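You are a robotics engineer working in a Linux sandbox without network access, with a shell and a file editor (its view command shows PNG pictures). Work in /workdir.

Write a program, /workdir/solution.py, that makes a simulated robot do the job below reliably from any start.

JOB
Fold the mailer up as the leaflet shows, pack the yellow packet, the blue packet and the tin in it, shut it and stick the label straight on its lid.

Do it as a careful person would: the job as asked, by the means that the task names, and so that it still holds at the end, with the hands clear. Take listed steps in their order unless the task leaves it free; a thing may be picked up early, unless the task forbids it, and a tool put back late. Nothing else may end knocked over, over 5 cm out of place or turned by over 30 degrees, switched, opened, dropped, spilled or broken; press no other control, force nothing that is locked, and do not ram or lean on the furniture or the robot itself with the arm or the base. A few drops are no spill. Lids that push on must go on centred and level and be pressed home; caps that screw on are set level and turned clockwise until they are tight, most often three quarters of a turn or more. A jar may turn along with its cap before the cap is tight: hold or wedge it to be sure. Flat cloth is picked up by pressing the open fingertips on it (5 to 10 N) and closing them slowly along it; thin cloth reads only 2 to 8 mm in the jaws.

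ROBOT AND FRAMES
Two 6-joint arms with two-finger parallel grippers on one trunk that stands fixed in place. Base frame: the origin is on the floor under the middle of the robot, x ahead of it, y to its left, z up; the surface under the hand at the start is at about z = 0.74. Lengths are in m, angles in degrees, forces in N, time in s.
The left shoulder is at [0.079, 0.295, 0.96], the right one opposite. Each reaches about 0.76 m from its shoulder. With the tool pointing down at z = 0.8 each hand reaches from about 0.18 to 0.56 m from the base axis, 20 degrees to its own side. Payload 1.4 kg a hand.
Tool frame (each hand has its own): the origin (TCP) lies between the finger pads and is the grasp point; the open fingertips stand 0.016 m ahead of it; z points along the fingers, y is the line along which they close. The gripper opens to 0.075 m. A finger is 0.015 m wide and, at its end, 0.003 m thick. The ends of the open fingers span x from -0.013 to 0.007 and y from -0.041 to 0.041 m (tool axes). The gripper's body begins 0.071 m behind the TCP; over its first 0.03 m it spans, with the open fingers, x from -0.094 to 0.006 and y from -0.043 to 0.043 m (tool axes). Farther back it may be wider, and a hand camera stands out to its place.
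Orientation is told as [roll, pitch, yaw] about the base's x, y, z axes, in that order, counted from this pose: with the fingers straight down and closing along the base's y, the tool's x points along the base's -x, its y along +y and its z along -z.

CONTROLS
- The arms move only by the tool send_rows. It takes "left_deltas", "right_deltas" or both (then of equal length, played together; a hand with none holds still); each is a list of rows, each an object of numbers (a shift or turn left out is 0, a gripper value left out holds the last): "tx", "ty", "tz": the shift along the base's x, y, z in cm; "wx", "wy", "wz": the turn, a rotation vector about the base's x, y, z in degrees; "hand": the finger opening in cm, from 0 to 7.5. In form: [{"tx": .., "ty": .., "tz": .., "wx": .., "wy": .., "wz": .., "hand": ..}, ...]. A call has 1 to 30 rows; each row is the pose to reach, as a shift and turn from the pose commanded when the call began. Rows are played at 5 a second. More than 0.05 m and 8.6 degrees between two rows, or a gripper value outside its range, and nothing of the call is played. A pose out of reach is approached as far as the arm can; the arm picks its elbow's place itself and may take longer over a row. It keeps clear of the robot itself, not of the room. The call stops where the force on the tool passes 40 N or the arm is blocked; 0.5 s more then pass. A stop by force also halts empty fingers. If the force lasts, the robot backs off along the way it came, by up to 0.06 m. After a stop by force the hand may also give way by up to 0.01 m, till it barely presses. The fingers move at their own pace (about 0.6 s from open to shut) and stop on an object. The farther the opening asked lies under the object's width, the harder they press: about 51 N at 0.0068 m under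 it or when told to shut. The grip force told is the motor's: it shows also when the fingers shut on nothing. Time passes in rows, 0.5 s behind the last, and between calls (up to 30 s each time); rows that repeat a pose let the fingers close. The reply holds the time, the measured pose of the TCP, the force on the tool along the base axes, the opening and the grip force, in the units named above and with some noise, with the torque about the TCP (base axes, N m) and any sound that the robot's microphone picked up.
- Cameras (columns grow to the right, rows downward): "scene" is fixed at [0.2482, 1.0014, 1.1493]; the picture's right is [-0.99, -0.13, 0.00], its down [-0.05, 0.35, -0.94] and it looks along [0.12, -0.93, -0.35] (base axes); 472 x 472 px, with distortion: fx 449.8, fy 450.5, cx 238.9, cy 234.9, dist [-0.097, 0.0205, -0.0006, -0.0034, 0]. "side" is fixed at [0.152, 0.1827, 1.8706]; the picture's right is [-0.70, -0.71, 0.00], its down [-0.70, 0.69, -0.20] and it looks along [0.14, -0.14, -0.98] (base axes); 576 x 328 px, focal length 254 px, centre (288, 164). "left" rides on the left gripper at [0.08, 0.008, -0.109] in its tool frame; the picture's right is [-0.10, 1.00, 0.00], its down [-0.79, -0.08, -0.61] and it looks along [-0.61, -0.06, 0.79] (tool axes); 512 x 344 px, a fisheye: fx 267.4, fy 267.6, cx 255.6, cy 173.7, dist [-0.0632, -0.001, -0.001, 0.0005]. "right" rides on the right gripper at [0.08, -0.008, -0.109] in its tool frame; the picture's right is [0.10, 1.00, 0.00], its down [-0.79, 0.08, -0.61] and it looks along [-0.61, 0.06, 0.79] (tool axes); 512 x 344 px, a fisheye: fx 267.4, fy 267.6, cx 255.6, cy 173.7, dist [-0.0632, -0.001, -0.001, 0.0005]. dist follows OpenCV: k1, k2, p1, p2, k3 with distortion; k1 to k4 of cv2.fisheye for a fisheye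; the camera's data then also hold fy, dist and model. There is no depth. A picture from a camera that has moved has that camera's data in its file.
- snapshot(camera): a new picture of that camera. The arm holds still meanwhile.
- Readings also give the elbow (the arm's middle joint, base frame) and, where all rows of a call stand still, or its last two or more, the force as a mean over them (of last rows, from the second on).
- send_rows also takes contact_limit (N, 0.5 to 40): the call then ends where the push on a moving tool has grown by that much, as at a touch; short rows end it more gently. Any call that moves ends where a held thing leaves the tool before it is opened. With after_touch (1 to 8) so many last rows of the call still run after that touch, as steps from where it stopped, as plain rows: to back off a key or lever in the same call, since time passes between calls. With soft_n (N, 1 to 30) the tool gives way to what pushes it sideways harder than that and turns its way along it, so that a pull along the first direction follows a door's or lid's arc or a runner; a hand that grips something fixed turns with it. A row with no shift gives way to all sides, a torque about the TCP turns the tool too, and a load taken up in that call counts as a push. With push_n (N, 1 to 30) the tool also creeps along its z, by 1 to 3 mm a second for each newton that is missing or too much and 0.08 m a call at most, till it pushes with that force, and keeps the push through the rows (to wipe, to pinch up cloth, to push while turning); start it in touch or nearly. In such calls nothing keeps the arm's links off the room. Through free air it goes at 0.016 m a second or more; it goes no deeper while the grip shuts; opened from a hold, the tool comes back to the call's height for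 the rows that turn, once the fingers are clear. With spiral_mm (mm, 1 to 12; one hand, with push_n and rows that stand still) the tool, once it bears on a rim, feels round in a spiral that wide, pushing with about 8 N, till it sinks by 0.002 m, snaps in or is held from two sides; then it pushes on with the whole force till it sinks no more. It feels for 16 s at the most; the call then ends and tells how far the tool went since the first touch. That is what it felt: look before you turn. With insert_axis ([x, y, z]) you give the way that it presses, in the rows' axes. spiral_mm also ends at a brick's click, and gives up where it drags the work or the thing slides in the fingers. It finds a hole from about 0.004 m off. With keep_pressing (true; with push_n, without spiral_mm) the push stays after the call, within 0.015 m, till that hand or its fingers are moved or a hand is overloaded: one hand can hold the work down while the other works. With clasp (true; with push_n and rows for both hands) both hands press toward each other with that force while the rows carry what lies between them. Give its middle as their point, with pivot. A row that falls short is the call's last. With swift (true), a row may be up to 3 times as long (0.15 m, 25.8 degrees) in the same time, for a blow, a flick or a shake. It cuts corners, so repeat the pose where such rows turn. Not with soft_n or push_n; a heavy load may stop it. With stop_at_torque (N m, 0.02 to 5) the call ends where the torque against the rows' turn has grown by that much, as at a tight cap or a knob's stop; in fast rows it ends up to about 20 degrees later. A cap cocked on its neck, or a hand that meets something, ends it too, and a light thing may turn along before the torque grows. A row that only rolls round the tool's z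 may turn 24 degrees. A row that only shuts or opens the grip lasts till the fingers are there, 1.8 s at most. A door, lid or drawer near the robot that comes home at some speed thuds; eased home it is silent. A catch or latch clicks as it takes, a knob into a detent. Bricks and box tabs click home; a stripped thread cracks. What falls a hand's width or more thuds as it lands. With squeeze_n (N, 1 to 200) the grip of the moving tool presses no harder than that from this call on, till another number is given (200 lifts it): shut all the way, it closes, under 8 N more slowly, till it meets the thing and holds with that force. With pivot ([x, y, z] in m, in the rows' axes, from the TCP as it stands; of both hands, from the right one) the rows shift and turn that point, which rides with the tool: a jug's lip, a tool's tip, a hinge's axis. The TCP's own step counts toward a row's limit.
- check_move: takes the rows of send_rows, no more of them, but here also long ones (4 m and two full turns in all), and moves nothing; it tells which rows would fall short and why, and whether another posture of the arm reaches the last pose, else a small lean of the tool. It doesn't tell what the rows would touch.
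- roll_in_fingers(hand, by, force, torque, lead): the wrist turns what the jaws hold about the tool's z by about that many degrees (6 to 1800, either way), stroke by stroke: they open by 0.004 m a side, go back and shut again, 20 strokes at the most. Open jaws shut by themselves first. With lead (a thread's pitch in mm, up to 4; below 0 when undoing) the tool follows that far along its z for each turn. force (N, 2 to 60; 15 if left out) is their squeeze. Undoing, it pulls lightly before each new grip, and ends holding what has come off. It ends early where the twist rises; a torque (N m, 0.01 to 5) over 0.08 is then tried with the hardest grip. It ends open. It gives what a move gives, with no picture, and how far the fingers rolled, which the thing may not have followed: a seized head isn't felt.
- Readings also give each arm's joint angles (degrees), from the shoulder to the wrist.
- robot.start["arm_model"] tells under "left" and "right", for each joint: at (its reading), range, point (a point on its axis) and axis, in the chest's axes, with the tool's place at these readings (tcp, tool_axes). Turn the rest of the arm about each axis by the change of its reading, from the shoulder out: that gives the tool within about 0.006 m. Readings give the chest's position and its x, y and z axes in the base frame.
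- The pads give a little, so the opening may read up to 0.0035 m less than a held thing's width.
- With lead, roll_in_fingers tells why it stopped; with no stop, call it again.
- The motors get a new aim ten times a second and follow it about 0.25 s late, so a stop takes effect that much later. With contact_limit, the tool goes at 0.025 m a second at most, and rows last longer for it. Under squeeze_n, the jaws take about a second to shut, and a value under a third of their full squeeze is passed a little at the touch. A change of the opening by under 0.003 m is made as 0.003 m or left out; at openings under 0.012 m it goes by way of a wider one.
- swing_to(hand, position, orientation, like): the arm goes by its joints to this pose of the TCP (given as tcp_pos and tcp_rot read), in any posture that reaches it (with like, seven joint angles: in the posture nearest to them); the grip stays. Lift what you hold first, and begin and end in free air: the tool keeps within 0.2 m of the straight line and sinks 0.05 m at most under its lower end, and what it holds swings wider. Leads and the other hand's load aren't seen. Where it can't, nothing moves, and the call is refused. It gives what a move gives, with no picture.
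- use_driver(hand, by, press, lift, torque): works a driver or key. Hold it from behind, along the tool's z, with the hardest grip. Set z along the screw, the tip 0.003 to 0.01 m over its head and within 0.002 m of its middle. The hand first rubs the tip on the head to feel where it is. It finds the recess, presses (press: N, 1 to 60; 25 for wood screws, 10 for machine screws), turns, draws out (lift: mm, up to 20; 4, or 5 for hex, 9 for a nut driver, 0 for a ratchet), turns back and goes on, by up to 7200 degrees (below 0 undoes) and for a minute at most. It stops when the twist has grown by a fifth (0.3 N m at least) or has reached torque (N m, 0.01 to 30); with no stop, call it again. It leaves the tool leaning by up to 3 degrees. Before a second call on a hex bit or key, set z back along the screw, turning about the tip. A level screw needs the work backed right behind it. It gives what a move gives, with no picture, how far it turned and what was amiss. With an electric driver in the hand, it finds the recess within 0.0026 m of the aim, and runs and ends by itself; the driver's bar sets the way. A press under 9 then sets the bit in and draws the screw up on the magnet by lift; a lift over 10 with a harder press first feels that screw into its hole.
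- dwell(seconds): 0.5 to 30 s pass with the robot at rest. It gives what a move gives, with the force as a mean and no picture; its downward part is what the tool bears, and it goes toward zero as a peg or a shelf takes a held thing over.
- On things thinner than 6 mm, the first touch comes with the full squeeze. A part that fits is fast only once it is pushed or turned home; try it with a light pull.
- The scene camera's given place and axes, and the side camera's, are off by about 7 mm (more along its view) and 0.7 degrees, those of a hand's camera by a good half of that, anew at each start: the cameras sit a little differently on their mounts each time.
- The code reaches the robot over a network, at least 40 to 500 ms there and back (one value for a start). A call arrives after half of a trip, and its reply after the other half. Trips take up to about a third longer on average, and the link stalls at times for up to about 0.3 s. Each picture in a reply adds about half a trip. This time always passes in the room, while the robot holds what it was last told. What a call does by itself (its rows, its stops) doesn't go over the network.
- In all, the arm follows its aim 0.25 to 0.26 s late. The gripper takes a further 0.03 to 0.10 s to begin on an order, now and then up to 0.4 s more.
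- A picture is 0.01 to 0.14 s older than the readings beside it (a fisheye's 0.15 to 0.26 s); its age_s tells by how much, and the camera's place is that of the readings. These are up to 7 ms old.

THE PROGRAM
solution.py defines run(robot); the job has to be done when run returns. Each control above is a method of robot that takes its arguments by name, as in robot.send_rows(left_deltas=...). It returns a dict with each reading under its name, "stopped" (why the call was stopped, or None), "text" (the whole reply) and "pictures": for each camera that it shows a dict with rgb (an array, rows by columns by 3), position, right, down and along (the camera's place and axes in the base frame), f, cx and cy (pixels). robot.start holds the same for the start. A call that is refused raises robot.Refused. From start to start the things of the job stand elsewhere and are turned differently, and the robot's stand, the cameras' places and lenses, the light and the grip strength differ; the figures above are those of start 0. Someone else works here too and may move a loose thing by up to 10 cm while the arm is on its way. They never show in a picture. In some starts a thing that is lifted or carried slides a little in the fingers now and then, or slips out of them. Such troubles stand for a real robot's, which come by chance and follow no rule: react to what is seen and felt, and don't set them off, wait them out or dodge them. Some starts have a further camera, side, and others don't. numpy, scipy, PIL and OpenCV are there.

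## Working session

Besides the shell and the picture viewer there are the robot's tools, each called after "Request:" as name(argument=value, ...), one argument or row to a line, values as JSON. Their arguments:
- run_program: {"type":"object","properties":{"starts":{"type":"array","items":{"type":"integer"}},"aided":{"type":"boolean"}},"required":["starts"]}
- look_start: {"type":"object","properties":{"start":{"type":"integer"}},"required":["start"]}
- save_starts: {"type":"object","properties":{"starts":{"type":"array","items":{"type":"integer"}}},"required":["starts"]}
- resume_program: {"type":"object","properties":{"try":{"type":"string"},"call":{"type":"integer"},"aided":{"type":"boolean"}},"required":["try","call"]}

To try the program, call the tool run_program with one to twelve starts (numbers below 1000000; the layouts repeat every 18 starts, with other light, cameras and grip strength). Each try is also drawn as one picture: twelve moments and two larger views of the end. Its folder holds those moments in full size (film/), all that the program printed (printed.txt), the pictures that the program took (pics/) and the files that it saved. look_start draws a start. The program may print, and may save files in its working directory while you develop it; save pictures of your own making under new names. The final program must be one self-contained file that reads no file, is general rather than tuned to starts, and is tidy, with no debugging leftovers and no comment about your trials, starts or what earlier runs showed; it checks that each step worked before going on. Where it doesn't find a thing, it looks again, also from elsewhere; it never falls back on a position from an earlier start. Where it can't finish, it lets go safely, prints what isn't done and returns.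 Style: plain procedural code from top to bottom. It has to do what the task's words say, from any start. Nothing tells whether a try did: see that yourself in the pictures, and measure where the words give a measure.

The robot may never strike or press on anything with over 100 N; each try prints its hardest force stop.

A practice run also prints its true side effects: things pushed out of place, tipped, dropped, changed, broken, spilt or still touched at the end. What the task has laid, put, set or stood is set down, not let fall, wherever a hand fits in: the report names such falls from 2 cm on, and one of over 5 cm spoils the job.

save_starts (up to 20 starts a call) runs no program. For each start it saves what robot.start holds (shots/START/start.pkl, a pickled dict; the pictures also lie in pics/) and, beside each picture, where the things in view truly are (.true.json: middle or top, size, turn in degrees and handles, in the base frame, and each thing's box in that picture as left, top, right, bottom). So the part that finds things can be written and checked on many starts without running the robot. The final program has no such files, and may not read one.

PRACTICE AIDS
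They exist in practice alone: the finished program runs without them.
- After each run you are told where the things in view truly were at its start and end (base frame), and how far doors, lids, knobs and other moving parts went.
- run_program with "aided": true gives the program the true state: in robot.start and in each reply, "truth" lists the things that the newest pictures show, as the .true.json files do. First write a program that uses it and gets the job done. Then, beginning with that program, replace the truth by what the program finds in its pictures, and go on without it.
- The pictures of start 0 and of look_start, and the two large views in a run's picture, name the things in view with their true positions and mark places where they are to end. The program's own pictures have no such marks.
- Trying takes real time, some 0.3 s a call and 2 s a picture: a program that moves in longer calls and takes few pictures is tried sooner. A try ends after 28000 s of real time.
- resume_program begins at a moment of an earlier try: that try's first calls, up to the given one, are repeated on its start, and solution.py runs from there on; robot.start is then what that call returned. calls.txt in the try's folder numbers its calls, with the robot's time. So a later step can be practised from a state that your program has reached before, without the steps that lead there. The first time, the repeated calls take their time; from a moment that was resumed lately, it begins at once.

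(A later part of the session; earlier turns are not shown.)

```bash
cd /workdir; cat src/d_fold.py
```

```text
# ---------------------------------------------------------------- folding the walls

def expect(angles):
    """Look at the mailer after a step that should have left these hinges at about these angles."""
    S["angles"].update(angles)
    return locate(*angles)


def on_panel(panel, x, y):
    """Where a point of the flat blank is now."""
    return apply(folded(S["angles"])[panel], (x / 1000, y / 1000, CARD / 2)) * 1000


def press(hand, x, y, R, load, z=4.0):
    """Set the shut fingertips down from above and press with the given force."""
    use_tip(hand)
    go(hand, at((x, y, z + 7), R), 0, step=0.02, rest=0)
    go(hand, [at((x, y, z), R), (at((x, y, z), R), pushing(*load))], step=0.003)


def let_up(hand, height=20):
    T = S["aim"][hand]
    go(hand, [T, shifted(T, UP * height / 1000)], step=0.02, rest=0)


def scoop(hand, x, y, heading, sg):
    """Get the rear finger under a flat edge: lift it by friction, then swing the fingertip's other corner under it."""
    corner = np.array([-7, -20 * sg, 16.0])
    ahead = np.array([cosd(heading), sind(heading), 0])
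    use_tip(hand, corner)

    def place(forward, z, yaw, tilt, swing, push=0, down=0):
        R = lean(heading + sg * yaw, tilt, 90 * sg) @ turn((0, 1, 0), -swing)
        return at(edge + ahead * forward + UP * z, R, corner), pushing(*(ahead * push - UP * down))

    for yaw, tilt, push in 2 * ((9, 16, 3.5), (6, 12, 4.2), (13, 20, 3.5), (9, 10, 3.2)):
        level, edge = (yaw, tilt, -5 - yaw * tilt / 57), np.array([x, y, 0.0])
        travel(hand, place(-9, 30, *level)[0], 40)
        locate()
        go(hand, place(-9, 8, *level), step=0.02, rest=0)
        go(hand, [place(-9, 0, *level), place(-9, 0, *level, down=1.5)], step=0.003)
        edge[2] = tip_place(hand)[2]
        go(hand, place(0, 0, *level, push, 1.5), step=0.003)
        sh(hand, "against")  #DBG
        edge += ahead * ((tip_place(hand) - edge) @ ahead)
        go(hand, [place(0, 0, *level, push), place(0, 12, *level, push)], step=0.006)
        go(hand, place(0, 12, yaw, tilt, 22, push), twist=4)
        sh(hand, "swung")  #DBG
        if (tip_place(hand) - edge) @ ahead < 5:
            go(hand, [place(0, 12, 0, 30, 22, push), place(4, 12, 0, 50, 22, 2), place(18, 14, 0, 50, 20)], step=0.006, rest=0)
            return
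        go(hand, place(-8, 24, yaw, tilt, 0), rest=0)
    raise Failed("no finger got under the card")


def arc(hinge, out, radius, angles, R, tip=TIP, push=0.0):
    """Waypoints that take a fingertip round a level hinge, pressing the way it goes."""
    hinge, out = np.array(hinge, float), np.array([*out, 0.0])
    return [(at(hinge + radius * (out * cosd(a) + UP * sind(a)), R, tip), pushing(*(push * (UP * cosd(a) - out * sind(a)))))
            for a in angles]


def fold_front():
    x, hinge, out = -28, (-28, -54, 1.4), (0, -1)
    hold = lean(-70, 35, -90)
    travel("left", at((x, 150, 60), hold), 0, rest=0)
    press("left", x, 150, hold, (0, -1, -11))
    scoop("right", x, -126, 90, 1)
    R, pad = lean(90, 55, 90), (0, -20, 16)
    use_tip("right", pad)
    go("right", at((x, -105, 10), R, pad), step=0.006)
    let_up("left", 30)
    go("left", at((x, 5, 32), hold), rest=0)
    go("left", at((x, 5, 14), hold), step=0.008, rest=0)
    move({"left": [at((x, 5, 4), hold), (at((x, 5, 4), hold), pushing(0, -1.5, -12))],
          "right": [(at((x, -105, 10), R, pad), pushing(0, 0.5, 2))]}, step=0.003, rest=0)
    sh("right", "held")  #DBG
    go("right", arc(hinge, out, 52, range(30, 91, 15), R, pad, 3), step=0.012)
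    sh("right", "up")  #DBG
    go("right", arc(hinge, out, 52, [70, 50, 35], R, pad), step=0.02, rest=0)
    draw_back("right", 45)
    let_up("left", 12)
    press("left", x, 42, hold, (0, -1, -10))
    expect({"front": 40})
    use_tip("right")
    x, hinge = -10, (-10, -54, 1.4)
    go("right", [at((x, -130, 24), R), at((x, -106, 20), R)], 0, step=0.015, rest=0)
    R = lean(90, 48, 90)
    go("right", arc(hinge, out, 52, [30, 50], R) + arc(hinge, out, 52, range(70, 151, 20), R, push=2.5), step=0.015, rest=0)
    go("right", (S["aim"]["right"], pushing(0, 1.5, -6.5)))
    sh("right", "over")  #DBG
    let_up("left", 90)
    sh("right", "done")  #DBG
    S["angles"].update({"left front ear": -10, "right front ear": -10})
    expect({"front": 141})


def fold_back():
    x, hinge, out = 0, (0, 54, 1.4), (0, 1)
    travel("left", at((x, 304, 90), lean(-90, 20, -90)), 40, rest=0)
    scoop("left", x, 297.5, -90, -1)
    R, pad = lean(-77, 52, -90), (0, 20, 16)
    use_tip("left", pad)
    go("left", arc(hinge, out, 220, range(12, 113, 10), R, pad, 0.7), step=0.03)
    sh("left", "up")  #DBG
    go("left", arc(hinge, out, 220, [97, 82, 67], R, pad) + arc(hinge, out, 275, [60], R, pad))
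    sh("left", "off")  #DBG
    expect({"back": 48})
    use_tip("left")
    R = lean(-80, 60, -90)
    go("left", [at((x, 265, 180), lean(-80, 46, -90)), at((x, 232, 70), R), at((x, 170, 28), R)], 0, rest=0)
    go("left", at((x, 105, 26), R), step=0.02)
    sh("left", "behind")  #DBG
    pin = [(S["aim"]["right"], S["push"]["right"])]
    for a, push, y, z, tilt, load in ((55, 0, 0, 0, 0, 0), (75, 1, 0, 0, 0, 0), (95, 2.5, 0, 0, 0, 0), (110, 2.5, -13, 28, 58, (2, -4)), (125, 2.5, -16, 27, 62, (2, -3)),
                                  (132, 2.5, -45, 27, 62, (1.5, -1)), (140, 3, -58, 22, 64, (0.5, 0)), (146, 8, -63, 20, 64, (0, 0))):
        T = arc(hinge, out, 55, [a], lean(-80, np.interp(a, [50, 110], [60, 42]), -90))[0][0]
        dip = np.interp(a, [55, 140, 146], [-20, 68, 85])
        pin = [(at((-10, y, z), lean(90, tilt, 90)), pushing(0, *load))] if tilt else pin
        move({"left": [(T, pushing(0, -push * cosd(dip), -push * sind(dip)))], "right": pin}, step=0.012)
    sh("left", "over")  #DBG
    S["reply"] = S["robot"].dwell(seconds=10)
    sh("left", "over")  #DBG
    R = lean(-80, 45, -90)
    go("left", arc(hinge, out, 58, [140, 120, 100, 80, 60], R), step=0.015, rest=0)
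    draw_back("left", 60)
    draw_back("right", 40)
    sh("left", "done")  #DBG
    S["angles"].update({"left front ear": 0, "right front ear": 0})
    expect({"front": 84, "back": 78})


def holds_card(hand):
    return 1.2 < width(hand) < 4.5


def hold_front(hand):
    """Take the front wall by its faces, leaning away from the other side."""
    x, tilt = (-42, 28) if hand == "left" else (34, 45)
    use_tip(hand)
    for _ in range(3):
        grasp = at((x, on_panel("front", 0, -106)[1], 52), lean(90 + 90 * SIDE[hand], tilt), (0, 0, 0))
        above = shifted(backed(grasp, 20), UP * 0.06)
        travel(hand, above, 45, rest=0)
        go(hand, grasp, step=0.02)
        go(hand, grasp, 0, squeeze_n=200)
        sh(hand, "grasp")  #DBG
        if holds_card(hand):
            S["aim"][hand] = true_pose(hand)
            return
        go(hand, [(grasp, np.zeros(3), 45), above])
        find_mailer("front")
    raise Failed("the front wall could not be grasped")


def hold_lid(hand):
    """Take the lid by its upper corner and stand the back wall upright."""
    sg = SIDE[hand]

    def grasp(y, angle, back=0):
        R = turn((1, 0, 0), angle - 90) @ (lean(0, 30, 180) if hand == "left" else lean(180, 48))
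        return at(np.array([62 * sg, y, 158]) - R[:, 2] * back, R)

    use_tip(hand)
    for _ in range(3):
        y = on_panel("lid", 0, 215)[1]
        travel(hand, grasp(y, 90, 80), OPEN, rest=0)
        go(hand, grasp(y, 88), step=0.02)
        go(hand, [(grasp(y, 88), np.zeros(3), 0)], squeeze_n=200)
        sh(hand, "lid")  #DBG
        if holds_card(hand):
            go(hand, [(grasp(y, 88), -7 * UP), (grasp(54, 91), -7 * UP)], step=0.01)
            expect({"back": 90, "lid": 0})
            return stand_back_wall(hand)
        let_go(hand, OPEN, 80)
        find_mailer("back", "lid")
    raise Failed("the lid could not be grasped")


def stand_back_wall(holder):
    """The hand that holds the lid keeps the back wall upright wherever the mailer has slid."""
    for _ in range(3):
        lean_back = tip_place(holder)[1] - 53
        print("#DBG lean", lean_back)
        if abs(lean_back) < 5:
            return
        go(holder, [(S["aim"][holder], -7 * UP), (shifted(S["aim"][holder], pushing(0, -lean_back / 1000, 0)), -7 * UP)], step=0.01)
        locate()


def hold_side(hand, y, z, back):
    """Take a finished side wall between the jaws and weigh the mailer down."""
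    T = at((87.5 * SIDE[hand], y, z), astride(hand, 0, back))
    go(hand, T, 30)
    go(hand, T, 0)
    go(hand, (T, -4 * UP))
    sh(hand, "side")  #DBG


def let_go(hand, opening, distance):
    go(hand, S["aim"][hand], opening)
    draw_back(hand, distance)


def carry(hand, places, load=2):
    """Lead the held mailer through the given poses."""
    grasp = inv(S["box"]) @ S["aim"][hand]
    path, before = [], S["box"]
    for place in places:
        path += [(between(before, place, s) @ grasp, -load * UP) for s in np.linspace(0, 1, int(gap(before, place)[1] / 15) + 2)[1:]]
        before = place
    S["box"] = before
    go(hand, path, step=0.02, twist=5)


# For an ear at -20, 50, 100 and 150 degrees: the tool's heading, tilt and roll, and the fingertip's height.
EAR_PUSH = {-1: ((-34, -24, -16, -6), (38, 47, 53, 58), (85, 85, 85, 85), (22, 28, 31, 35)),
            1: ((-6, -50, -56, -66), (65, 64, 55, 56), (82, 82, 45, 10), (40, 45, 49, 49))}


def fold_ear(hand, end):
    """Turn an ear in, and on against its wall, so that it springs back no farther than square."""
    sg = SIDE[hand]
    use_tip(hand)

    def place(angle, push=0):
        heading, tilt, roll, z = (np.interp(angle, (-20, 50, 100, 150), row) for row in EAR_PUSH[end])
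        along, across = np.array([sg * cosd(angle), -end * sind(angle), 0]), np.array([sg * sind(angle), end * cosd(angle), 0])
        point = np.array([87.3 * sg, 54 * end, z]) + 35 * along + 5 * across
        return at(point, lean(90 + sg * (90 + heading), tilt, roll * sg)), pushing(*(-push * across))

    start = place(-28)[0]
    travel(hand, shifted(start, pushing(0.055 * sg, 0, 0.04)), 0, rest=0)
    go(hand, [shifted(start, pushing(0.03 * sg, 0, 0)), start], step=0.02, rest=0)
    grasp = inv(true_pose(OTHER[hand])) @ S["box"]
    for angles, push, rest in (((0, 25, 50, 75), 1.5, 2), ((100, 130), 1.5, 2), ((150,), 1.5, 2), ((157,), 2, 12)):
        go(hand, [place(a, push) for a in angles], step=0.012, rest=rest)
        S["box"] = on_table(*flat(true_pose(OTHER[hand]) @ grasp)) if end < 0 else S["box"]
        sh(hand, "ear")  #DBG
    go(hand, [place(a) for a in (130, 100, 75)], step=0.012, rest=0)
    go(hand, shifted(place(75)[0], pushing(0.07 * sg, 0, 0.015)), rest=0)
    sh(hand, "ears")  #DBG
    S["angles"][f"{hand} {'front' if end < 0 else 'back'} ear"] = 92


PALM = (6, 0, -66)


def astride(hand, tilt, back=0):
    """The jaws across the hand's own side wall, tilted toward the mailer's middle and toward its back."""
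    return turn((1, 0, 0), back) @ lean(90 + 90 * SIDE[hand], tilt, 90 * SIDE[hand])


def seat_tabs(hand):
    """Pinch the inner wall's foot over its slots, then press the wall home with the palm while the jaws let go."""
    sg, clicks = SIDE[hand], S["clicks"]
    use_tip(hand, PALM)
    for tilt, squeeze in ((0, 5), (3, 8), (0, 12), (3, 4), (6, 8)):
        R = turn((0, 1, 0), -tilt * sg) @ astride(hand, 0, 40)
        above = at((87.5 * sg, -42, 86), R, PALM)
        go(hand, above, 30, step=0.012, squeeze_n=200)
        go(hand, (above, -2 * UP), 0, rest=6)
        s2(hand, "pinched")  #DBG
        locate()
        T = at((*tip_place(hand)[:2], 79), R, PALM)
        go(hand, T, squeeze_n=squeeze, step=0.003)
        s2(hand, "eased")  #DBG
        for load, opening in ((10, 0), (18, 0), (18, 20), (23, 20)):
            go(hand, (T, pushing(-0.16 * load * sg, 0.08 * load, -load)), opening, rest=4)
            s2(hand, "press %d" % load)  #DBG
        go(hand, T, 24, squeeze_n=200)
        s2(hand, "off")  #DBG
        if S["clicks"] > clicks:
            S["angles"].update(front=88, back=89)
            return use_tip(hand)
    raise Failed(f"the {hand} wall's tabs did not go home")


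def lift_flap(hand, y):
    """Tip the mailer with the other hand, so that this one's fingertips get under the side flap."""
    sg, holder, level, R = SIDE[hand], OTHER[hand], S["box"], astride(hand, 50)
    edge, angle = (137.5, 15) if hand == "right" else (90.7, 18)
    pivot = pose(p=(-edge * sg / 1000, 0, 0))
    use_tip(hand)
    travel(hand, at((sg * 260, y, 85), R), 0, rest=0)
    carry(holder, [level @ pivot @ pose(turn((0, 1, 0), -angle * sg)) @ inv(pivot)], 4)
    sh(holder, "tilted")  #DBG
    tilted, S["box"] = S["box"], level
    go(hand, [at((sg * 240, y, 66), R), at((sg * 205, y, 66), R)], step=0.02)
    S["box"] = tilted
    carry(holder, [level], 7)
    sh(hand, "under")  #DBG
    expect({f"{hand} outer": 30})


# Angle turned, the tool's tilt to the middle and to the back, its opening, and the fingertip's radius and place along the wall.
ROLL = ((12, 42, 12, 75, 55, -24), (35, 32, 15, 75, 57, -24), (60, 22, 18, 75, 57, -24), (90, 8, 22, 75, 56, -22),
        (115, 2, 28, 68, 54, -13), (140, 0, 35, 48, 52, 0), (160, 0, 40, 30, 50, 12))


def roll_wall(hand):
    """Raise the side flap, and roll its end over the ears with the inner finger."""
    sg = SIDE[hand]
    hinge, out = (sg * 90.7, -24, 1.4), (sg, 0)
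    go(hand, arc(hinge, out, 126, [35, 50, 65], astride(hand, 50), push=1) + arc(hinge, out, 124, [80, 94], astride(hand, 45, 10), push=1), step=0.02)
    sh(hand, "raised")  #DBG
    for angle, tilt, back, opening, radius, y in ROLL:
        point = (sg * (86 - radius * sind(angle) - 3 * (angle > 100)), y, 77 + radius * cosd(angle))
        T, angle = at(point, astride(hand, tilt, back), (0, sg * opening / 2, 16)), min(angle, 90)
        go(hand, (T, pushing(-2 * sg * cosd(angle), 0, -2 * sind(angle)), opening), step=0.012, twist=5, rest=0)
    sh(hand, "rolled")  #DBG
    S["angles"].update({f"{hand} {name}": 90 for name in ("outer", "top", "inner", "front ear", "back ear")})
    locate()


def face_robot():
    """Reach over the lid, take the mailer by its front wall and turn that wall toward the robot."""
    let_up("right", 80)
    travel("right", parked("right"))
    go("left", [at((10, 165, 300), lean(-45, 55, -35)), at((-30, -50, 320), lean(-45, 55, -40)), at((-50, -60, 150), lean(0, 28))])
    find_mailer("front", "back")
    hold_front("left")
    x, y = S["work"]
    carry("left", [on_table(max(x, 0.39), y - 0.02, -22), on_table(max(x, 0.405), y, -52), on_table(0.41, 0.16, -82)])
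    sh("left", "carried")  #DBG


def stand_by(hand):
    """Beside the mailer, with the camera on it."""
    go(hand, at((-170, -20, 210), lean(10, 25, -40)) if hand == "left" else at((150, -30, 190), lean(170, 45)))


def fold_side(hand):
    """Ears in, outer wall up, inner wall over and home. The other hand begins at the front wall and ends off the mailer."""
    holder = OTHER[hand]
    go(holder, (S["aim"][holder], -6 * UP))
    locate("front", "back")
    fold_ear(hand, -1)
    let_go(holder, 45, 70)
    stand_by(holder)
    find_mailer("front", "back")
    hold_lid(holder)
    fold_ear(hand, 1)
    locate()
    checkpoint(hand[0] + "ears")  #DBG
    lift_flap(hand, -24)
    stand_back_wall(holder)
    roll_wall(hand)
    checkpoint(hand[0] + "rolled")  #DBG
    seat_tabs(hand)
    let_go(holder, 45, 70)
    stand_by(holder)


PACKING = (0.41, 0.085, -84)


def fold_sides():
    fold_side("right")
    let_go("right", 30, 85)
    stand_by("right")
    find_mailer("lid")
    checkpoint("rside")  #DBG
    hold_front("right")
    carry("right", [on_table(0.42, 0.116, -88)])
    fold_side("left")
    locate("lid")
    hold_side("left", 5, 45, 35)
    carry("left", [on_table(*PACKING)])
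    locate("lid")
```

```bash
cd /workdir; cat src/c_model.py src/c_see.py src/c_table.py
```

```text
# ---------------------------------------------------------------- the mailer's panels

def both_ways(half):
    return half + [(-x, y) for x, y in half[::-1]]


def mailer_panels():
    """name: (parent, hinge's distance from the middle, way out from the hinge, outline), in mm on the flat blank."""
    panels = {
        "base": (None, 0, (0, 0), both_ways([(90.7, -54), (90.7, 54)])),
        "front": ("base", 54, (0, -1), both_ways([(10, -126), (87.3, -126), (87.3, -54)])),
        "back": ("base", 54, (0, 1), both_ways([(87.3, 54), (87.3, 127)])),
        "lid": ("back", 127, (0, 1), both_ways([(79.3, 127), (79.3, 231.6)])),
        "tuck": ("lid", 231.6, (0, 1), both_ways([(75, 231.6), (75, 278), (72, 287), (65, 294.5), (55, 297.5)]))}
    ear = [(87.3, 56), (137.5, 56), (137.5, 108), (113, 123), (87.3, 124)]
    sided = {
        "front ear": ("front", 87.3, [(x, -y) for x, y in ear[::-1]]),
        "back ear": ("back", 87.3, ear),
        "wing": ("lid", 79.3, [(79.3, 128), (95, 133), (110, 141), (125, 153), (138, 166), (143.5, 175), (143.5, 202), (79.3, 224)]),
        "outer": ("base", 90.7, [(90.7, -55.5), (164, -55.5), (164, 55.5), (90.7, 55.5)]),
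        "top": ("outer", 164, [(164, -52), (170.5, -51), (170.5, 51), (164, 52)]),
        "inner": ("top", 170.5, [(170.5, -51), (241.5, -48), (241.5, -37), (244, -36), (244, -19), (241.5, -18), (241.5, 18),
                                 (244, 19), (244, 36), (241.5, 37), (241.5, 48), (170.5, 51)])}
    for hand, sg in SIDE.items():
        for name, (parent, hinge, outline) in sided.items():
            parent = parent if parent in panels else f"{hand} {parent}"
            panels[f"{hand} {name}"] = (parent, hinge, (sg, 0), [(sg * x, y) for x, y in outline[::sg]])
    return panels


PANELS = mailer_panels()


def folded(angles):
    """For each panel, the pose that takes it from the flat blank to where these hinge angles put it."""
    frames = {None: np.eye(4)}
    for name, (parent, hinge, out, _) in PANELS.items():
        R = turn((out[1], -out[0], 0), angles.get(name, 0))
        point = np.array([out[0] * hinge / 1000, out[1] * hinge / 1000, CARD / 2])
        frames[name] = frames[parent] @ pose(R, point - R @ point)
    return frames


# ---------------------------------------------------------------- seeing the mailer

def dense(outline):
    corners = np.c_[outline, np.zeros(len(outline))] / 1000
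    return np.vstack([np.linspace(a, b, int(np.linalg.norm(b - a) / 0.006) + 1, endpoint=False) for a, b in zip(corners, np.roll(corners, -1, 0))])


LOOPS = [dense(panel[3]) for panel in PANELS.values()]
RIM = np.vstack(LOOPS)
RIM_STEP = np.vstack([np.roll(loop, -1, 0) - loop for loop in LOOPS])
RIM_PANEL = np.concatenate([np.full(len(loop), i) for i, loop in enumerate(LOOPS)])
HINGES = list(PANELS)[1:]


def panel_frames(state):
    """The panels' poses for a state: the mailer's x, y and yaw, then its hinges' angles."""
    frames = folded(dict(zip(HINGES, state[3:])))
    return on_table(*state[:3]) @ np.array([frames[name] for name in PANELS])


def placed(frames, panels, points):
    return np.einsum("nij,nj->ni", frames[panels, :3, :3], points) + frames[panels, :3, 3]


def silhouette(view, frames, T):
    """Where the mailer would show, and the rims of the panels' faces that are turned to the camera."""
    inner = ((T[:3, 3] - frames[:, :3, 3]) * frames[:, :3, 2]).sum(1) > CARD / 2
    rim = RIM + np.outer(inner[RIM_PANEL], UP * CARD)
    pixels = project(view, placed(frames, RIM_PANEL, rim), T)
    mask = np.zeros(view["light"].shape, np.uint8)
    for i in range(len(LOOPS)):
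        cv2.fillPoly(mask, [np.round(pixels[RIM_PANEL == i] * 16).astype(np.int32)], 1, shift=4)
    return mask, rim


def weigh(view):
    """Adds to a view how much each pixel speaks for card: not at all where an arm may hide it."""
    hidden = np.zeros(view["light"].shape, np.uint8)
    for hand in set(HANDS) - {view["name"]}:
        for centre, radius in zip(*balls(hand, true_pose(hand))):
            sight = centre - view["pose"][:3, 3]
            if unit(sight) @ view["pose"][:3, 2] > 0.1:
                cv2.circle(hidden, np.round(project(view, centre)).astype(int).tolist(), int(view["f"] * radius / np.linalg.norm(sight)), 1, -1)
    level = np.percentile(view["light"], 70)
    pink = np.clip((view["pink"] - 0.17) * 12, -1, 1)
    view["evidence"] = pink * np.where(pink > 0, view["light"] > 0.2 * level, (view["light"] > 0.55 * level) & (hidden == 0))
    view["hidden"] = hidden * (pink < 0)
    return view


def rough_fit(views, state, spread):
    """Climb to the state whose silhouettes cover the most card and the least else."""
    def score(x):
        frames = panel_frames(x)
        covers = [(v["evidence"][silhouette(v, frames, v["pose"])[0] > 0].sum(), np.linalg.norm(v["pose"][:3, 3] - frames[0, :3, 3])) for v in views]
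        return sum(cover * (max(far, 0.15) / v["f"]) ** 2 for v, (cover, far) in zip(views, covers)) - 2e-5 * (((x - state) / spread) ** 2).sum()

    best, top = state, score(state)
    for size in (1.5, 0.7, 0.3):
        for _ in range(4):
            before = top
            for step in np.diag(spread * size)[np.r_[True, True, True, spread[3:] > 6]]:
                for x in (best + step, best - step):
                    best, top = max((best, top), (x, score(x)), key=lambda pair: pair[1])
            if top == before:
                break
    return best


def outline_edges(view, frames, T, reach):
    """Points of the silhouette: panel, place on it, normal in the picture and the edge found along it; and how many were in sight."""
    mask, rim = silhouette(view, frames, T)
    points = rim + RIM_STEP / 2
    pixels = project(view, placed(frames, RIM_PANEL, points), T)
    along = project(view, placed(frames, RIM_PANEL, points + RIM_STEP / 2), T) - pixels
    normals = along[:, ::-1] * [1, -1] / (np.linalg.norm(along, axis=1, keepdims=True) + 1e-9)
    ahead, behind = (sum(sample(mask, pixels + normals * d * sg, 1) for d in (1.6, 5)) for sg in (1, -1))
    normals[behind < ahead] *= -1
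    keep = np.flatnonzero((np.minimum(ahead, behind) == 0) & (np.maximum(ahead, behind) > 0) & (sample(view["hidden"], pixels + 3 * normals, 1) == 0))
    offsets, found = pink_edges(view, pixels[keep], normals[keep], reach)
    in_sight = found | (abs(sample(view["evidence"], pixels[keep] + 3 * normals[keep]) * sample(view["evidence"], pixels[keep] - 3 * normals[keep])) > 0.3)
    keep = keep[found]
    return (RIM_PANEL[keep], points[keep], normals[keep], pixels[keep] + normals[keep] * offsets[found, None]), in_sight.sum()


def fine_fit(views, state, expected, spread):
    """Fit state and cameras to the pink edges. Gives the state, its uncertainty and the share of the outline that agrees."""
    loose = [[0.012] * 3 + [0.008] * 3 if v["name"] == "scene" else [0.003] * 3 + [0.001] * 3 for v in views]
    scale, count = np.r_[spread, np.ravel(loose)], len(state)
    x = np.r_[state - expected, np.zeros(6 * len(views))] / scale

    def unpack(x):
        values = x * scale
        return panel_frames(expected + values[:count]), [v["pose"] @ nudge(n) for v, n in zip(views, values[count:].reshape(-1, 6))]

    def misfit(x):
        frames, poses = unpack(x)
        return np.concatenate([((project(v, placed(frames, panels, points), T) - target) * normals).sum(1)
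                               for v, T, (panels, points, normals, target) in zip(views, poses, edges)])

    for reach in (20, 14, 9, 6, 4, 3):
        frames, poses = unpack(x)
        edges, in_sight = zip(*(outline_edges(v, frames, T, reach) for v, T in zip(views, poses)))
        errors = misfit(x)
        slopes = np.stack([(misfit(x + step) - errors) / 1e-3 for step in np.eye(len(x)) * 1e-3], 1)
        step = np.zeros(len(x))
        for _ in range(6):
            weights = 0.25 / (1 + ((errors + slopes @ step) / (reach / 4)) ** 2) ** 1.5
            stiffness = (slopes.T * weights) @ slopes + np.eye(len(x))
            step = -np.linalg.solve(stiffness, (slopes.T * weights) @ errors + x)
        x = x + step
    doubt = np.sqrt(np.diag(np.linalg.inv(stiffness))) * scale
    return expected + (x * scale)[:count], doubt[:count], (abs(errors + slopes @ step) < 1.5).sum() / (sum(in_sight) + 10)


def fit_mailer(views, box, angles, unsure):
    expected = np.r_[flat(box), [angles.get(name, 0) for name in HINGES]]
    spread = np.r_[0.02, 0.02, 8, [15 if name in unsure else 3 for name in HINGES]]
    fit = fine_fit(views, expected, expected, spread)
    if fit[2] < 0.85:
        fit = max(fit, fine_fit(views, rough_fit(views, expected, spread), expected, spread), key=lambda f: f[2])
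    return fit


def locate(*unsure, cameras=("left", "right", "scene")):
    """Take the mailer's place, and the angles of the hinges named, from new pictures."""
    views = [weigh(look(name)) for name in cameras]
    state, doubt, share = fit_mailer(views, S["box"], S["angles"], unsure)
    state, doubt, share = seen(views, unsure, state, doubt, share)  #DBG
    if share < 0.55 or doubt[:2].max() > 0.003:
        return False
    S["box"] = on_table(*state[:3])
    S["angles"].update({name: state[3 + HINGES.index(name)] for name in unsure})
    return True


def find_mailer(*unsure):
    locate(*unsure)


# ---------------------------------------------------------------- seeing the goods and the label

GOOD = np.array([116.0, 46, 16])
HUES = {"tin": 25, "yellow packet": 70, "blue packet": 223}
LABEL_HEIGHT = 0.075


def find_good(view, name):
    """The good's place, if the picture shows all of it lying flat."""
    cell = 0.0015
    grid = plane((0.5, 0.3), 0.45, cell, GOOD[2] / 2000)
    red, green, blue = view["tint"].transpose(2, 0, 1)
    coloured = (abs(wrap(np.degrees(np.arctan2(green - blue, red - green)) - HUES[name])) < 13) & (np.hypot(green - blue, red - green) > 0.24)
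    mask = (sample(coloured.astype(np.float32), project(view, grid)) > 0.5).astype(np.uint8)
    mask = cv2.morphologyEx(cv2.morphologyEx(mask, cv2.MORPH_CLOSE, np.ones((5, 5))), cv2.MORPH_OPEN, np.ones((2, 2)))
    for contour in cv2.findContours(mask, cv2.RETR_EXTERNAL, cv2.CHAIN_APPROX_SIMPLE)[0]:
        corners = grid[0, 0, :2] + (cv2.boxPoints(cv2.minAreaRect(contour))[:, ::-1] - 0.5) * cell
        short, long = sorted([corners[1] - corners[0], corners[2] - corners[1]], key=np.linalg.norm)
        place = on_table(*corners.mean(0), np.degrees(np.arctan2(long[1], long[0])))
        sight = apply(inv(place), view["pose"][:3, 3])
        extra = np.linalg.norm([long, short], axis=1) * 1000 - GOOD[:2] - GOOD[2] * abs(sight[:2] / sight[2])
        if -10 < extra.min() and extra.max() < 7:
            return place
    return None


def find_label(view):
    """The label's place on its feeder, if the picture shows it."""
    def rectangle(x, near, far):
        return np.array([(-x, near), (x, near), (x, far), (-x, far)]) / 1000

    patches = [(rectangle(58, -19, 95), -1), (rectangle(30, -19, 45), 2)]
    middle, reach, cell, yaws = (0.42, -0.3), 0.42, 0.004, np.arange(0, 360, 6)
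    for _ in range(2):
        grid = plane(middle, reach, cell, LABEL_HEIGHT)
        level = 0.6 * np.percentile(view["light"], 70)
        above_fingers = view["light"][:int(view["cy"])]
        evidence = np.clip(3 * np.log((sample(above_fingers, project(view, grid), level) + 1) / level), -1, 1)
        place, share = match(evidence, grid, patches, yaws)
        middle, reach, cell, yaws = place[:2, 3], 0.13, 0.0008, flat(place)[2] + np.arange(-7, 7.1, 0.5)
    return shifted(place, UP * LABEL_HEIGHT) if share > 0.75 else None


# ---------------------------------------------------------------- fingertip work in the mailer's frame (mm)

TIP = np.array([0, 0, 16.0])


def at(point, R, tip=TIP):
    return S["box"] @ tool(point, R, tip)


def pushing(x, y, z):
    return S["box"][:3, :3] @ np.array([x, y, z], float)


def use_tip(hand, tip=TIP):
    S["tip"][hand] = np.array(tip) / 1000


def tip_place(hand):
    return apply(inv(S["box"]) @ true_pose(hand), S["tip"][hand]) * 1000


def travel(hand, T, grip=None, **options):
    go(hand, joint_path(hand, S["aim"][hand], T), grip, **options)


def backed(T, distance):
    return shifted(T, -T[:3, 2] * distance / 1000)


def draw_back(hand, distance):
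    """Along the tool's own axis."""
    go(hand, [S["aim"][hand], backed(S["aim"][hand], distance)], rest=0)


def overlook(hand, point, far):
    """A picture of a point from as nearly above as the hand's camera gets."""
    for tilt in range(-12, 60, 4):
        R = lean(radial(hand, point)[1], tilt)
        T = pose(R, point - R @ (nominal_mount(hand)[:3, 3] + far * unit((-0.33, 0, 1))))
        if can_reach(hand, T, 12):
            glide(hand, T, OPEN)
            break
    return look(hand)


# ---------------------------------------------------------------- handling the goods

GOOD_RIM = dense(np.array([(1, 1), (-1, 1), (-1, -1), (1, -1)]) * GOOD[:2] / 2)


def search_goods(names):
    missing = set(names)
    near = [S["goods"][name][:2, 3] for name in names if name in S["goods"]]
    for x, y in near + [(0.45, 0.33), (0.6, 0.35), (0.45, 0.48), (0.32, 0.35), (0.52, 0.2), (0.68, 0.28), (0.62, 0.48), (0.38, 0.18)]:
        view = overlook("left", np.array([x, y, TABLE]), 0.32)
        for name in HUES:
            place = find_good(view, name)
            if place is not None and (name in missing or name in S["goods"]):
                S["goods"][name] = place
                missing.discard(name)
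                dbg_place(name, place)  #DBG
        if not missing:
            return
    raise Failed("not found: " + ", ".join(sorted(missing)))


def search_label():
    near = [S["feeder"][:2, 3]] if S["feeder"][2, 3] else []
    for x, y in near + [(0.42, -0.33), (0.3, -0.33), (0.53, -0.33), (0.42, -0.2), (0.42, -0.46), (0.6, -0.42), (0.56, -0.2)]:
        place = find_label(overlook("right", np.array([x, y, TABLE + LABEL_HEIGHT]), 0.28))
        if place is not None:
            S["feeder"] = place
            dbg_place("label", place)  #DBG
            return
    raise Failed("the label was not found")


def good_grasp(place, tilt):
    """The left tool astride a good that lies at this place, tilted along its length."""
    return place @ tool((0, 0, 3.5 + 6 * sind(tilt)), lean(0, tilt))


def can_grasp(place, tilt):
    grasp = good_grasp(place, tilt)
    return all(can_reach("left", T, 10) for T in (grasp, shifted(grasp, UP * 0.04), backed(grasp, 100)))


def way_to_grasp(place, tilts=(18, 22, 26)):
    """The first tilt at which a good can be taken, with its place turned to suit; None if there is none."""
    ways = ((tilt, place @ pose(turn(UP, flip))) for tilt in tilts for flip in (0, 180))
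    return next((way for way in ways if can_grasp(way[1], way[0])), None)


def hook_good(place):
    """Draw a good that lies too far off nearer, by one end, with the shut fingers."""
    ends = apply(place, [(0.035, 0, 0), (-0.035, 0, 0)])
    end = min(ends, key=lambda point: radial("left", point)[0])
    heading = radial("left", end)[1]
    out = np.array([cosd(heading), sind(heading), 0])
    behind = min(0.023 / max(abs(out @ place[:3, 1]), 0.01), 0.035) + 0.012
    R = lean(heading, 50, -90)
    hook = tool((end + out * behind + UP * 0.011) * 1000, R)
    if not can_reach("left", hook, 3):
        raise Failed("a thing to be packed lies out of reach")
    use_tip("left")
    glide("left", shifted(hook, UP * 0.03 - out * 0.03), 0)
    go("left", shifted(hook, UP * 0.012), step=0.015, rest=0)
    go("left", [hook, (hook, -2.5 * UP)], step=0.003)
    drawn = shifted(hook, -out * 0.085)
    go("left", [(drawn, -2.5 * UP), drawn, shifted(drawn, UP * 0.04)], step=0.008)


def holds_good():
    return abs(width("left") - 45) < 5


def pick_good(name):
    """Take a good up from the table. Gives the tool's tilt."""
    use_tip("left")
    misses = 0
    for _ in range(12):
        way = way_to_grasp(S["goods"][name], (18, 22, 26, 10, 30, 2, -8))
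        if way is None:
            hook_good(S["goods"][name])
            search_goods([name])
            continue
        tilt, place = way
        glide("left", backed(good_grasp(place, tilt), 100), OPEN)
        seen_at = find_good(look("left"), name)
        if seen_at is None:
            search_goods([name])
            continue
        dbg_place(name, seen_at)  #DBG
        S["goods"][name] = min(seen_at, seen_at @ pose(turn(UP, 180)), key=lambda T: gap(T, place)[1])
        if gap(S["goods"][name], place)[0] > 0.012 or gap(S["goods"][name], place)[1] > 8:
            continue
        grasp = good_grasp(S["goods"][name] @ pose(p=(0, (0, 0, 0.008, -0.008)[misses % 4], 0)), tilt)
        go("left", shifted(grasp, UP * 0.03), rest=0)
        go("left", grasp, step=0.004)
        if true_pose("left")[2, 3] < grasp[2, 3] + 0.009:
            go("left", grasp, 0, squeeze_n=25)
        sh("left", "picked")  #DBG
        if holds_good():
            go("left", shifted(grasp, UP * 0.035), step=0.012)
        if holds_good():
            return tilt
        misses += 1
        go("left", [(S["aim"]["left"], np.zeros(3), OPEN), shifted(grasp, UP * 0.035), backed(grasp, 100)])
        search_goods([name])
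    raise Failed(f"the {name} could not be picked up")


def set_down(T):
    go("left", shifted(T, UP * 0.01), step=0.015, rest=0)
    go("left", [T, (T, -3 * UP)], step=0.003)
    sh("left", "set")  #DBG
    go("left", T, 54)


def out_of_the_way(place):
    rim = apply(place, GOOD_RIM)[:, :2]
    return min(np.linalg.norm(rim - middle, axis=1).min() for middle in (S["work"], (0.41, 0.14))) > 0.3


def parking_place(name, tilt):
    """A free place beside the working area from which the good is easy to take again."""
    others = np.vstack([apply(T, GOOD_RIM) for other, T in S["goods"].items() if other != name])
    places = [on_table(x, y, yaw) for x in np.arange(S["edge"] + 0.04, 0.6, 0.02) for y in np.arange(0.54, 0.2, -0.02) for yaw in range(-45, 106, 15)]
    for place in sorted(places, key=lambda T: np.linalg.norm(T[:2, 3] - (0.3, 0.6)) + 0.0003 * abs(flat(T)[2] - 70)):
        if out_of_the_way(place) and from_block(apply(inv(place), others), 0, (0.07, 0.05, 1)).min() > 0 and can_grasp(place, tilt) and way_to_grasp(place):
            return place
    raise Failed(f"no room to put the {name} aside")


def clear_goods():
    """Put aside what lies where the blank will be turned, and bring nearer what is hard to reach."""
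    for _ in range(7):
        names = [name for name, place in S["goods"].items() if not (out_of_the_way(place) and way_to_grasp(place))]
        if not names:
            return glide("left", parked("left"), OPEN)
        name = min(names, key=lambda name: np.linalg.norm(S["goods"][name][:2, 3] - (0.36, 0.56)))
        tilt = pick_good(name)
        place = parking_place(name, tilt)
        above = shifted(good_grasp(place, tilt), UP * 0.035)
        glide("left", above)
        if holds_good():
            set_down(good_grasp(place, tilt))
            go("left", above, rest=0)
            S["goods"][name] = place
        search_goods([name])
    raise Failed("the goods could not be put aside")


# ---------------------------------------------------------------- turning the flat blank

# Pairs of opposite edges by which the blank can be clasped: a point on each, and the way into the card from the first.
CLASPS = [((-x, y), (x, y), 0) for x, y in ((137.5, -86), (137.5, 86), (143.5, 188), (241.5, 0), (75, 256))]
CLASPS += [((x, -126), (x, 297.5), 90) for x in (-42, 42)]
CLASPS = [(a + (way,), b + (way + 180,))[::order] for a, b, way in CLASPS for order in (1, -1)]
MIDDLE = pose(p=(0, 0.045, 0))
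CLASP_OPENING = 16


def clasp_pose(hand, box, edge, roll, out=0, z=0):
    """One fingertip on the card; the other, a little lower but clear of the table, against its edge."""
    x, y, way = edge
    inward = box[:3, :3] @ (cosd(way), sind(way), 0)
    along = cross(UP, inward)
    point = apply(box, (x / 1000, y / 1000, 0))
    far, heading = radial(hand, point)
    tilt = np.clip(np.interp(far, (0.38, 0.6), (6, 55)) * (along @ (cosd(heading), sind(heading), 0)), -40, 40)
    R = turn(along, -5.4) @ axes(along * sind(tilt) - UP * cosd(tilt), along * roll)
    pad = (-1, -np.sign(R[:, 1] @ inward) * CLASP_OPENING / 2, 16)
    return tool(point * 1000 - inward * out + UP * (z + 1.2 + 6 * abs(sind(tilt))), R, pad)


def plan_stroke(goal):
    """How to clasp the blank, and the places through which it can then be led toward the goal."""
    start, end = flat(S["box"] @ MIDDLE), flat(goal @ MIDDLE)
    end[2] = start[2] + wrap(end[2] - start[2])
    turning = np.r_[end[:2], start[2]]
    way = [*np.linspace(start, turning, int(np.linalg.norm(turning - start) / 0.015) + 1, endpoint=False), *np.linspace(turning, end, int(abs(end - start)[2] / 5) + 2)]
    way = [on_table(*place) @ inv(MIDDLE) for place in way]

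    def fits(box, holds, z=0):
        poses = [clasp_pose(hand, box, *hold, 0, z) for hand, hold in zip(HANDS, holds)]
        return all(can_reach(hand, T) and apply(T, TIP / 1000)[0] > nearest for hand, T in zip(HANDS, poses)) and apart(*poses) > 0.07

    best = (None, [])
    for nearest in S["edge"] - np.arange(0.02, 0.12, 0.03):
        for edges, rolls in product(CLASPS, product((1, -1), repeat=2)):
            holds = list(zip(edges, rolls))
            if fits(way[0], holds, 50):
                count = next((i for i, box in enumerate(way) if not fits(box, holds)), len(way))
                best = max(best, (dict(zip(HANDS, holds)), way[:count]), key=lambda plan: len(plan[1]))
        if len(best[1]) >= min(5, len(way)):
            break
    if len(best[1]) < 2:
        raise Failed("the blank cannot be turned from where it lies")
    return best


def find_blank():
    for attempt in range(3):
        if locate():
            return
        if attempt:
            move({hand: glide_path(hand, parked(hand)) for hand in HANDS}, dict.fromkeys(HANDS, OPEN), rest=4)
        S["box"] = search_blank([look("scene"), look("left"), look("right")])[0]
    if not locate():
        raise Failed("the blank is not to be seen")


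def turn_blank():
    """Bring the blank to the working area, with its lid to the left."""
    goal = on_table(*S["work"], 5) @ inv(MIDDLE)
    for _ in range(10):
        if gap(S["box"], goal)[0] < 0.022 and gap(S["box"], goal)[1] < 6:
            return
        holds, way = plan_stroke(goal)
        print("#DBG stroke", np.round(flat(way[0]), 3), np.round(flat(way[-1]), 3), holds)

        def clasped(boxes, out, z, inward=0, down=0):
            return {hand: [(clasp_pose(hand, box, edge, roll, out, z), box[:3, :3] @ (inward * cosd(edge[2]), inward * sind(edge[2]), -down)) for box in boxes]
                    for hand, (edge, roll) in holds.items()}

        for hand in HANDS:
            use_tip(hand)
        move({hand: glide_path(hand, path[0][0]) for hand, path in clasped(way[:1], 8, 50).items()}, dict.fromkeys(HANDS, CLASP_OPENING), rest=4)
        find_blank()
        if gap(S["box"], way[0])[0] > 0.012 or gap(S["box"], way[0])[1] > 5:
            continue
        move(clasped([S["box"]], 8, 8), step=0.02, rest=0)
        move(clasped([S["box"]], 8, 0, 0, 3), step=0.003)
        sh("left", "landed")  #DBG
        sh("right", "landed")  #DBG
        move(clasped([S["box"]], 0, 0, 2.5, 3), step=0.003)
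        sh("left", "clasped")  #DBG
        sh("right", "clasped")  #DBG
        for i in range(1, len(way), 5):
            move(clasped(way[i:i + 5], 0, 0, 2.5, 3), step=0.009, rest=1)
            S["box"] = way[i:i + 5][-1]
            sh("left", "led")  #DBG
            sh("right", "led")  #DBG
            if max(gap(S["aim"][hand], true_pose(hand))[0] for hand in HANDS) > 0.02:
                break
        move(clasped([S["box"]], 4, 0, 0, 1), step=0.004, rest=0)
        move({hand: [shifted(true_pose(hand), UP * z) for z in (0.01, 0.1)] for hand in HANDS}, step=0.02, rest=4)
        find_blank()
    raise Failed("the blank could not be turned")


def choose_work_area():
    """The table reaches at least as near as the things on it, and it is free at least as far as the blank."""
    nearest = [apply(place, GOOD_RIM)[:, 0].min() for place in S["goods"].values()]
    S["edge"] = min(*nearest, S["feeder"][0, 3] - 0.03, S["box"][0, 3] - 0.085, (S["box"] @ MIDDLE)[0, 3] - 0.1, 0.35)
    farthest = np.clip(apply(S["box"], RIM)[:, 0].max(), 0.635, 0.7)
    S["work"] = np.array([max(farthest - 0.26, S["edge"] + 0.085), np.clip(S["feeder"][1, 3] + 0.37, 0.1, 0.16)])


def set_out():
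    search_label()
    glide("right", parked("right"))
    search_goods(HUES)
    choose_work_area()
```

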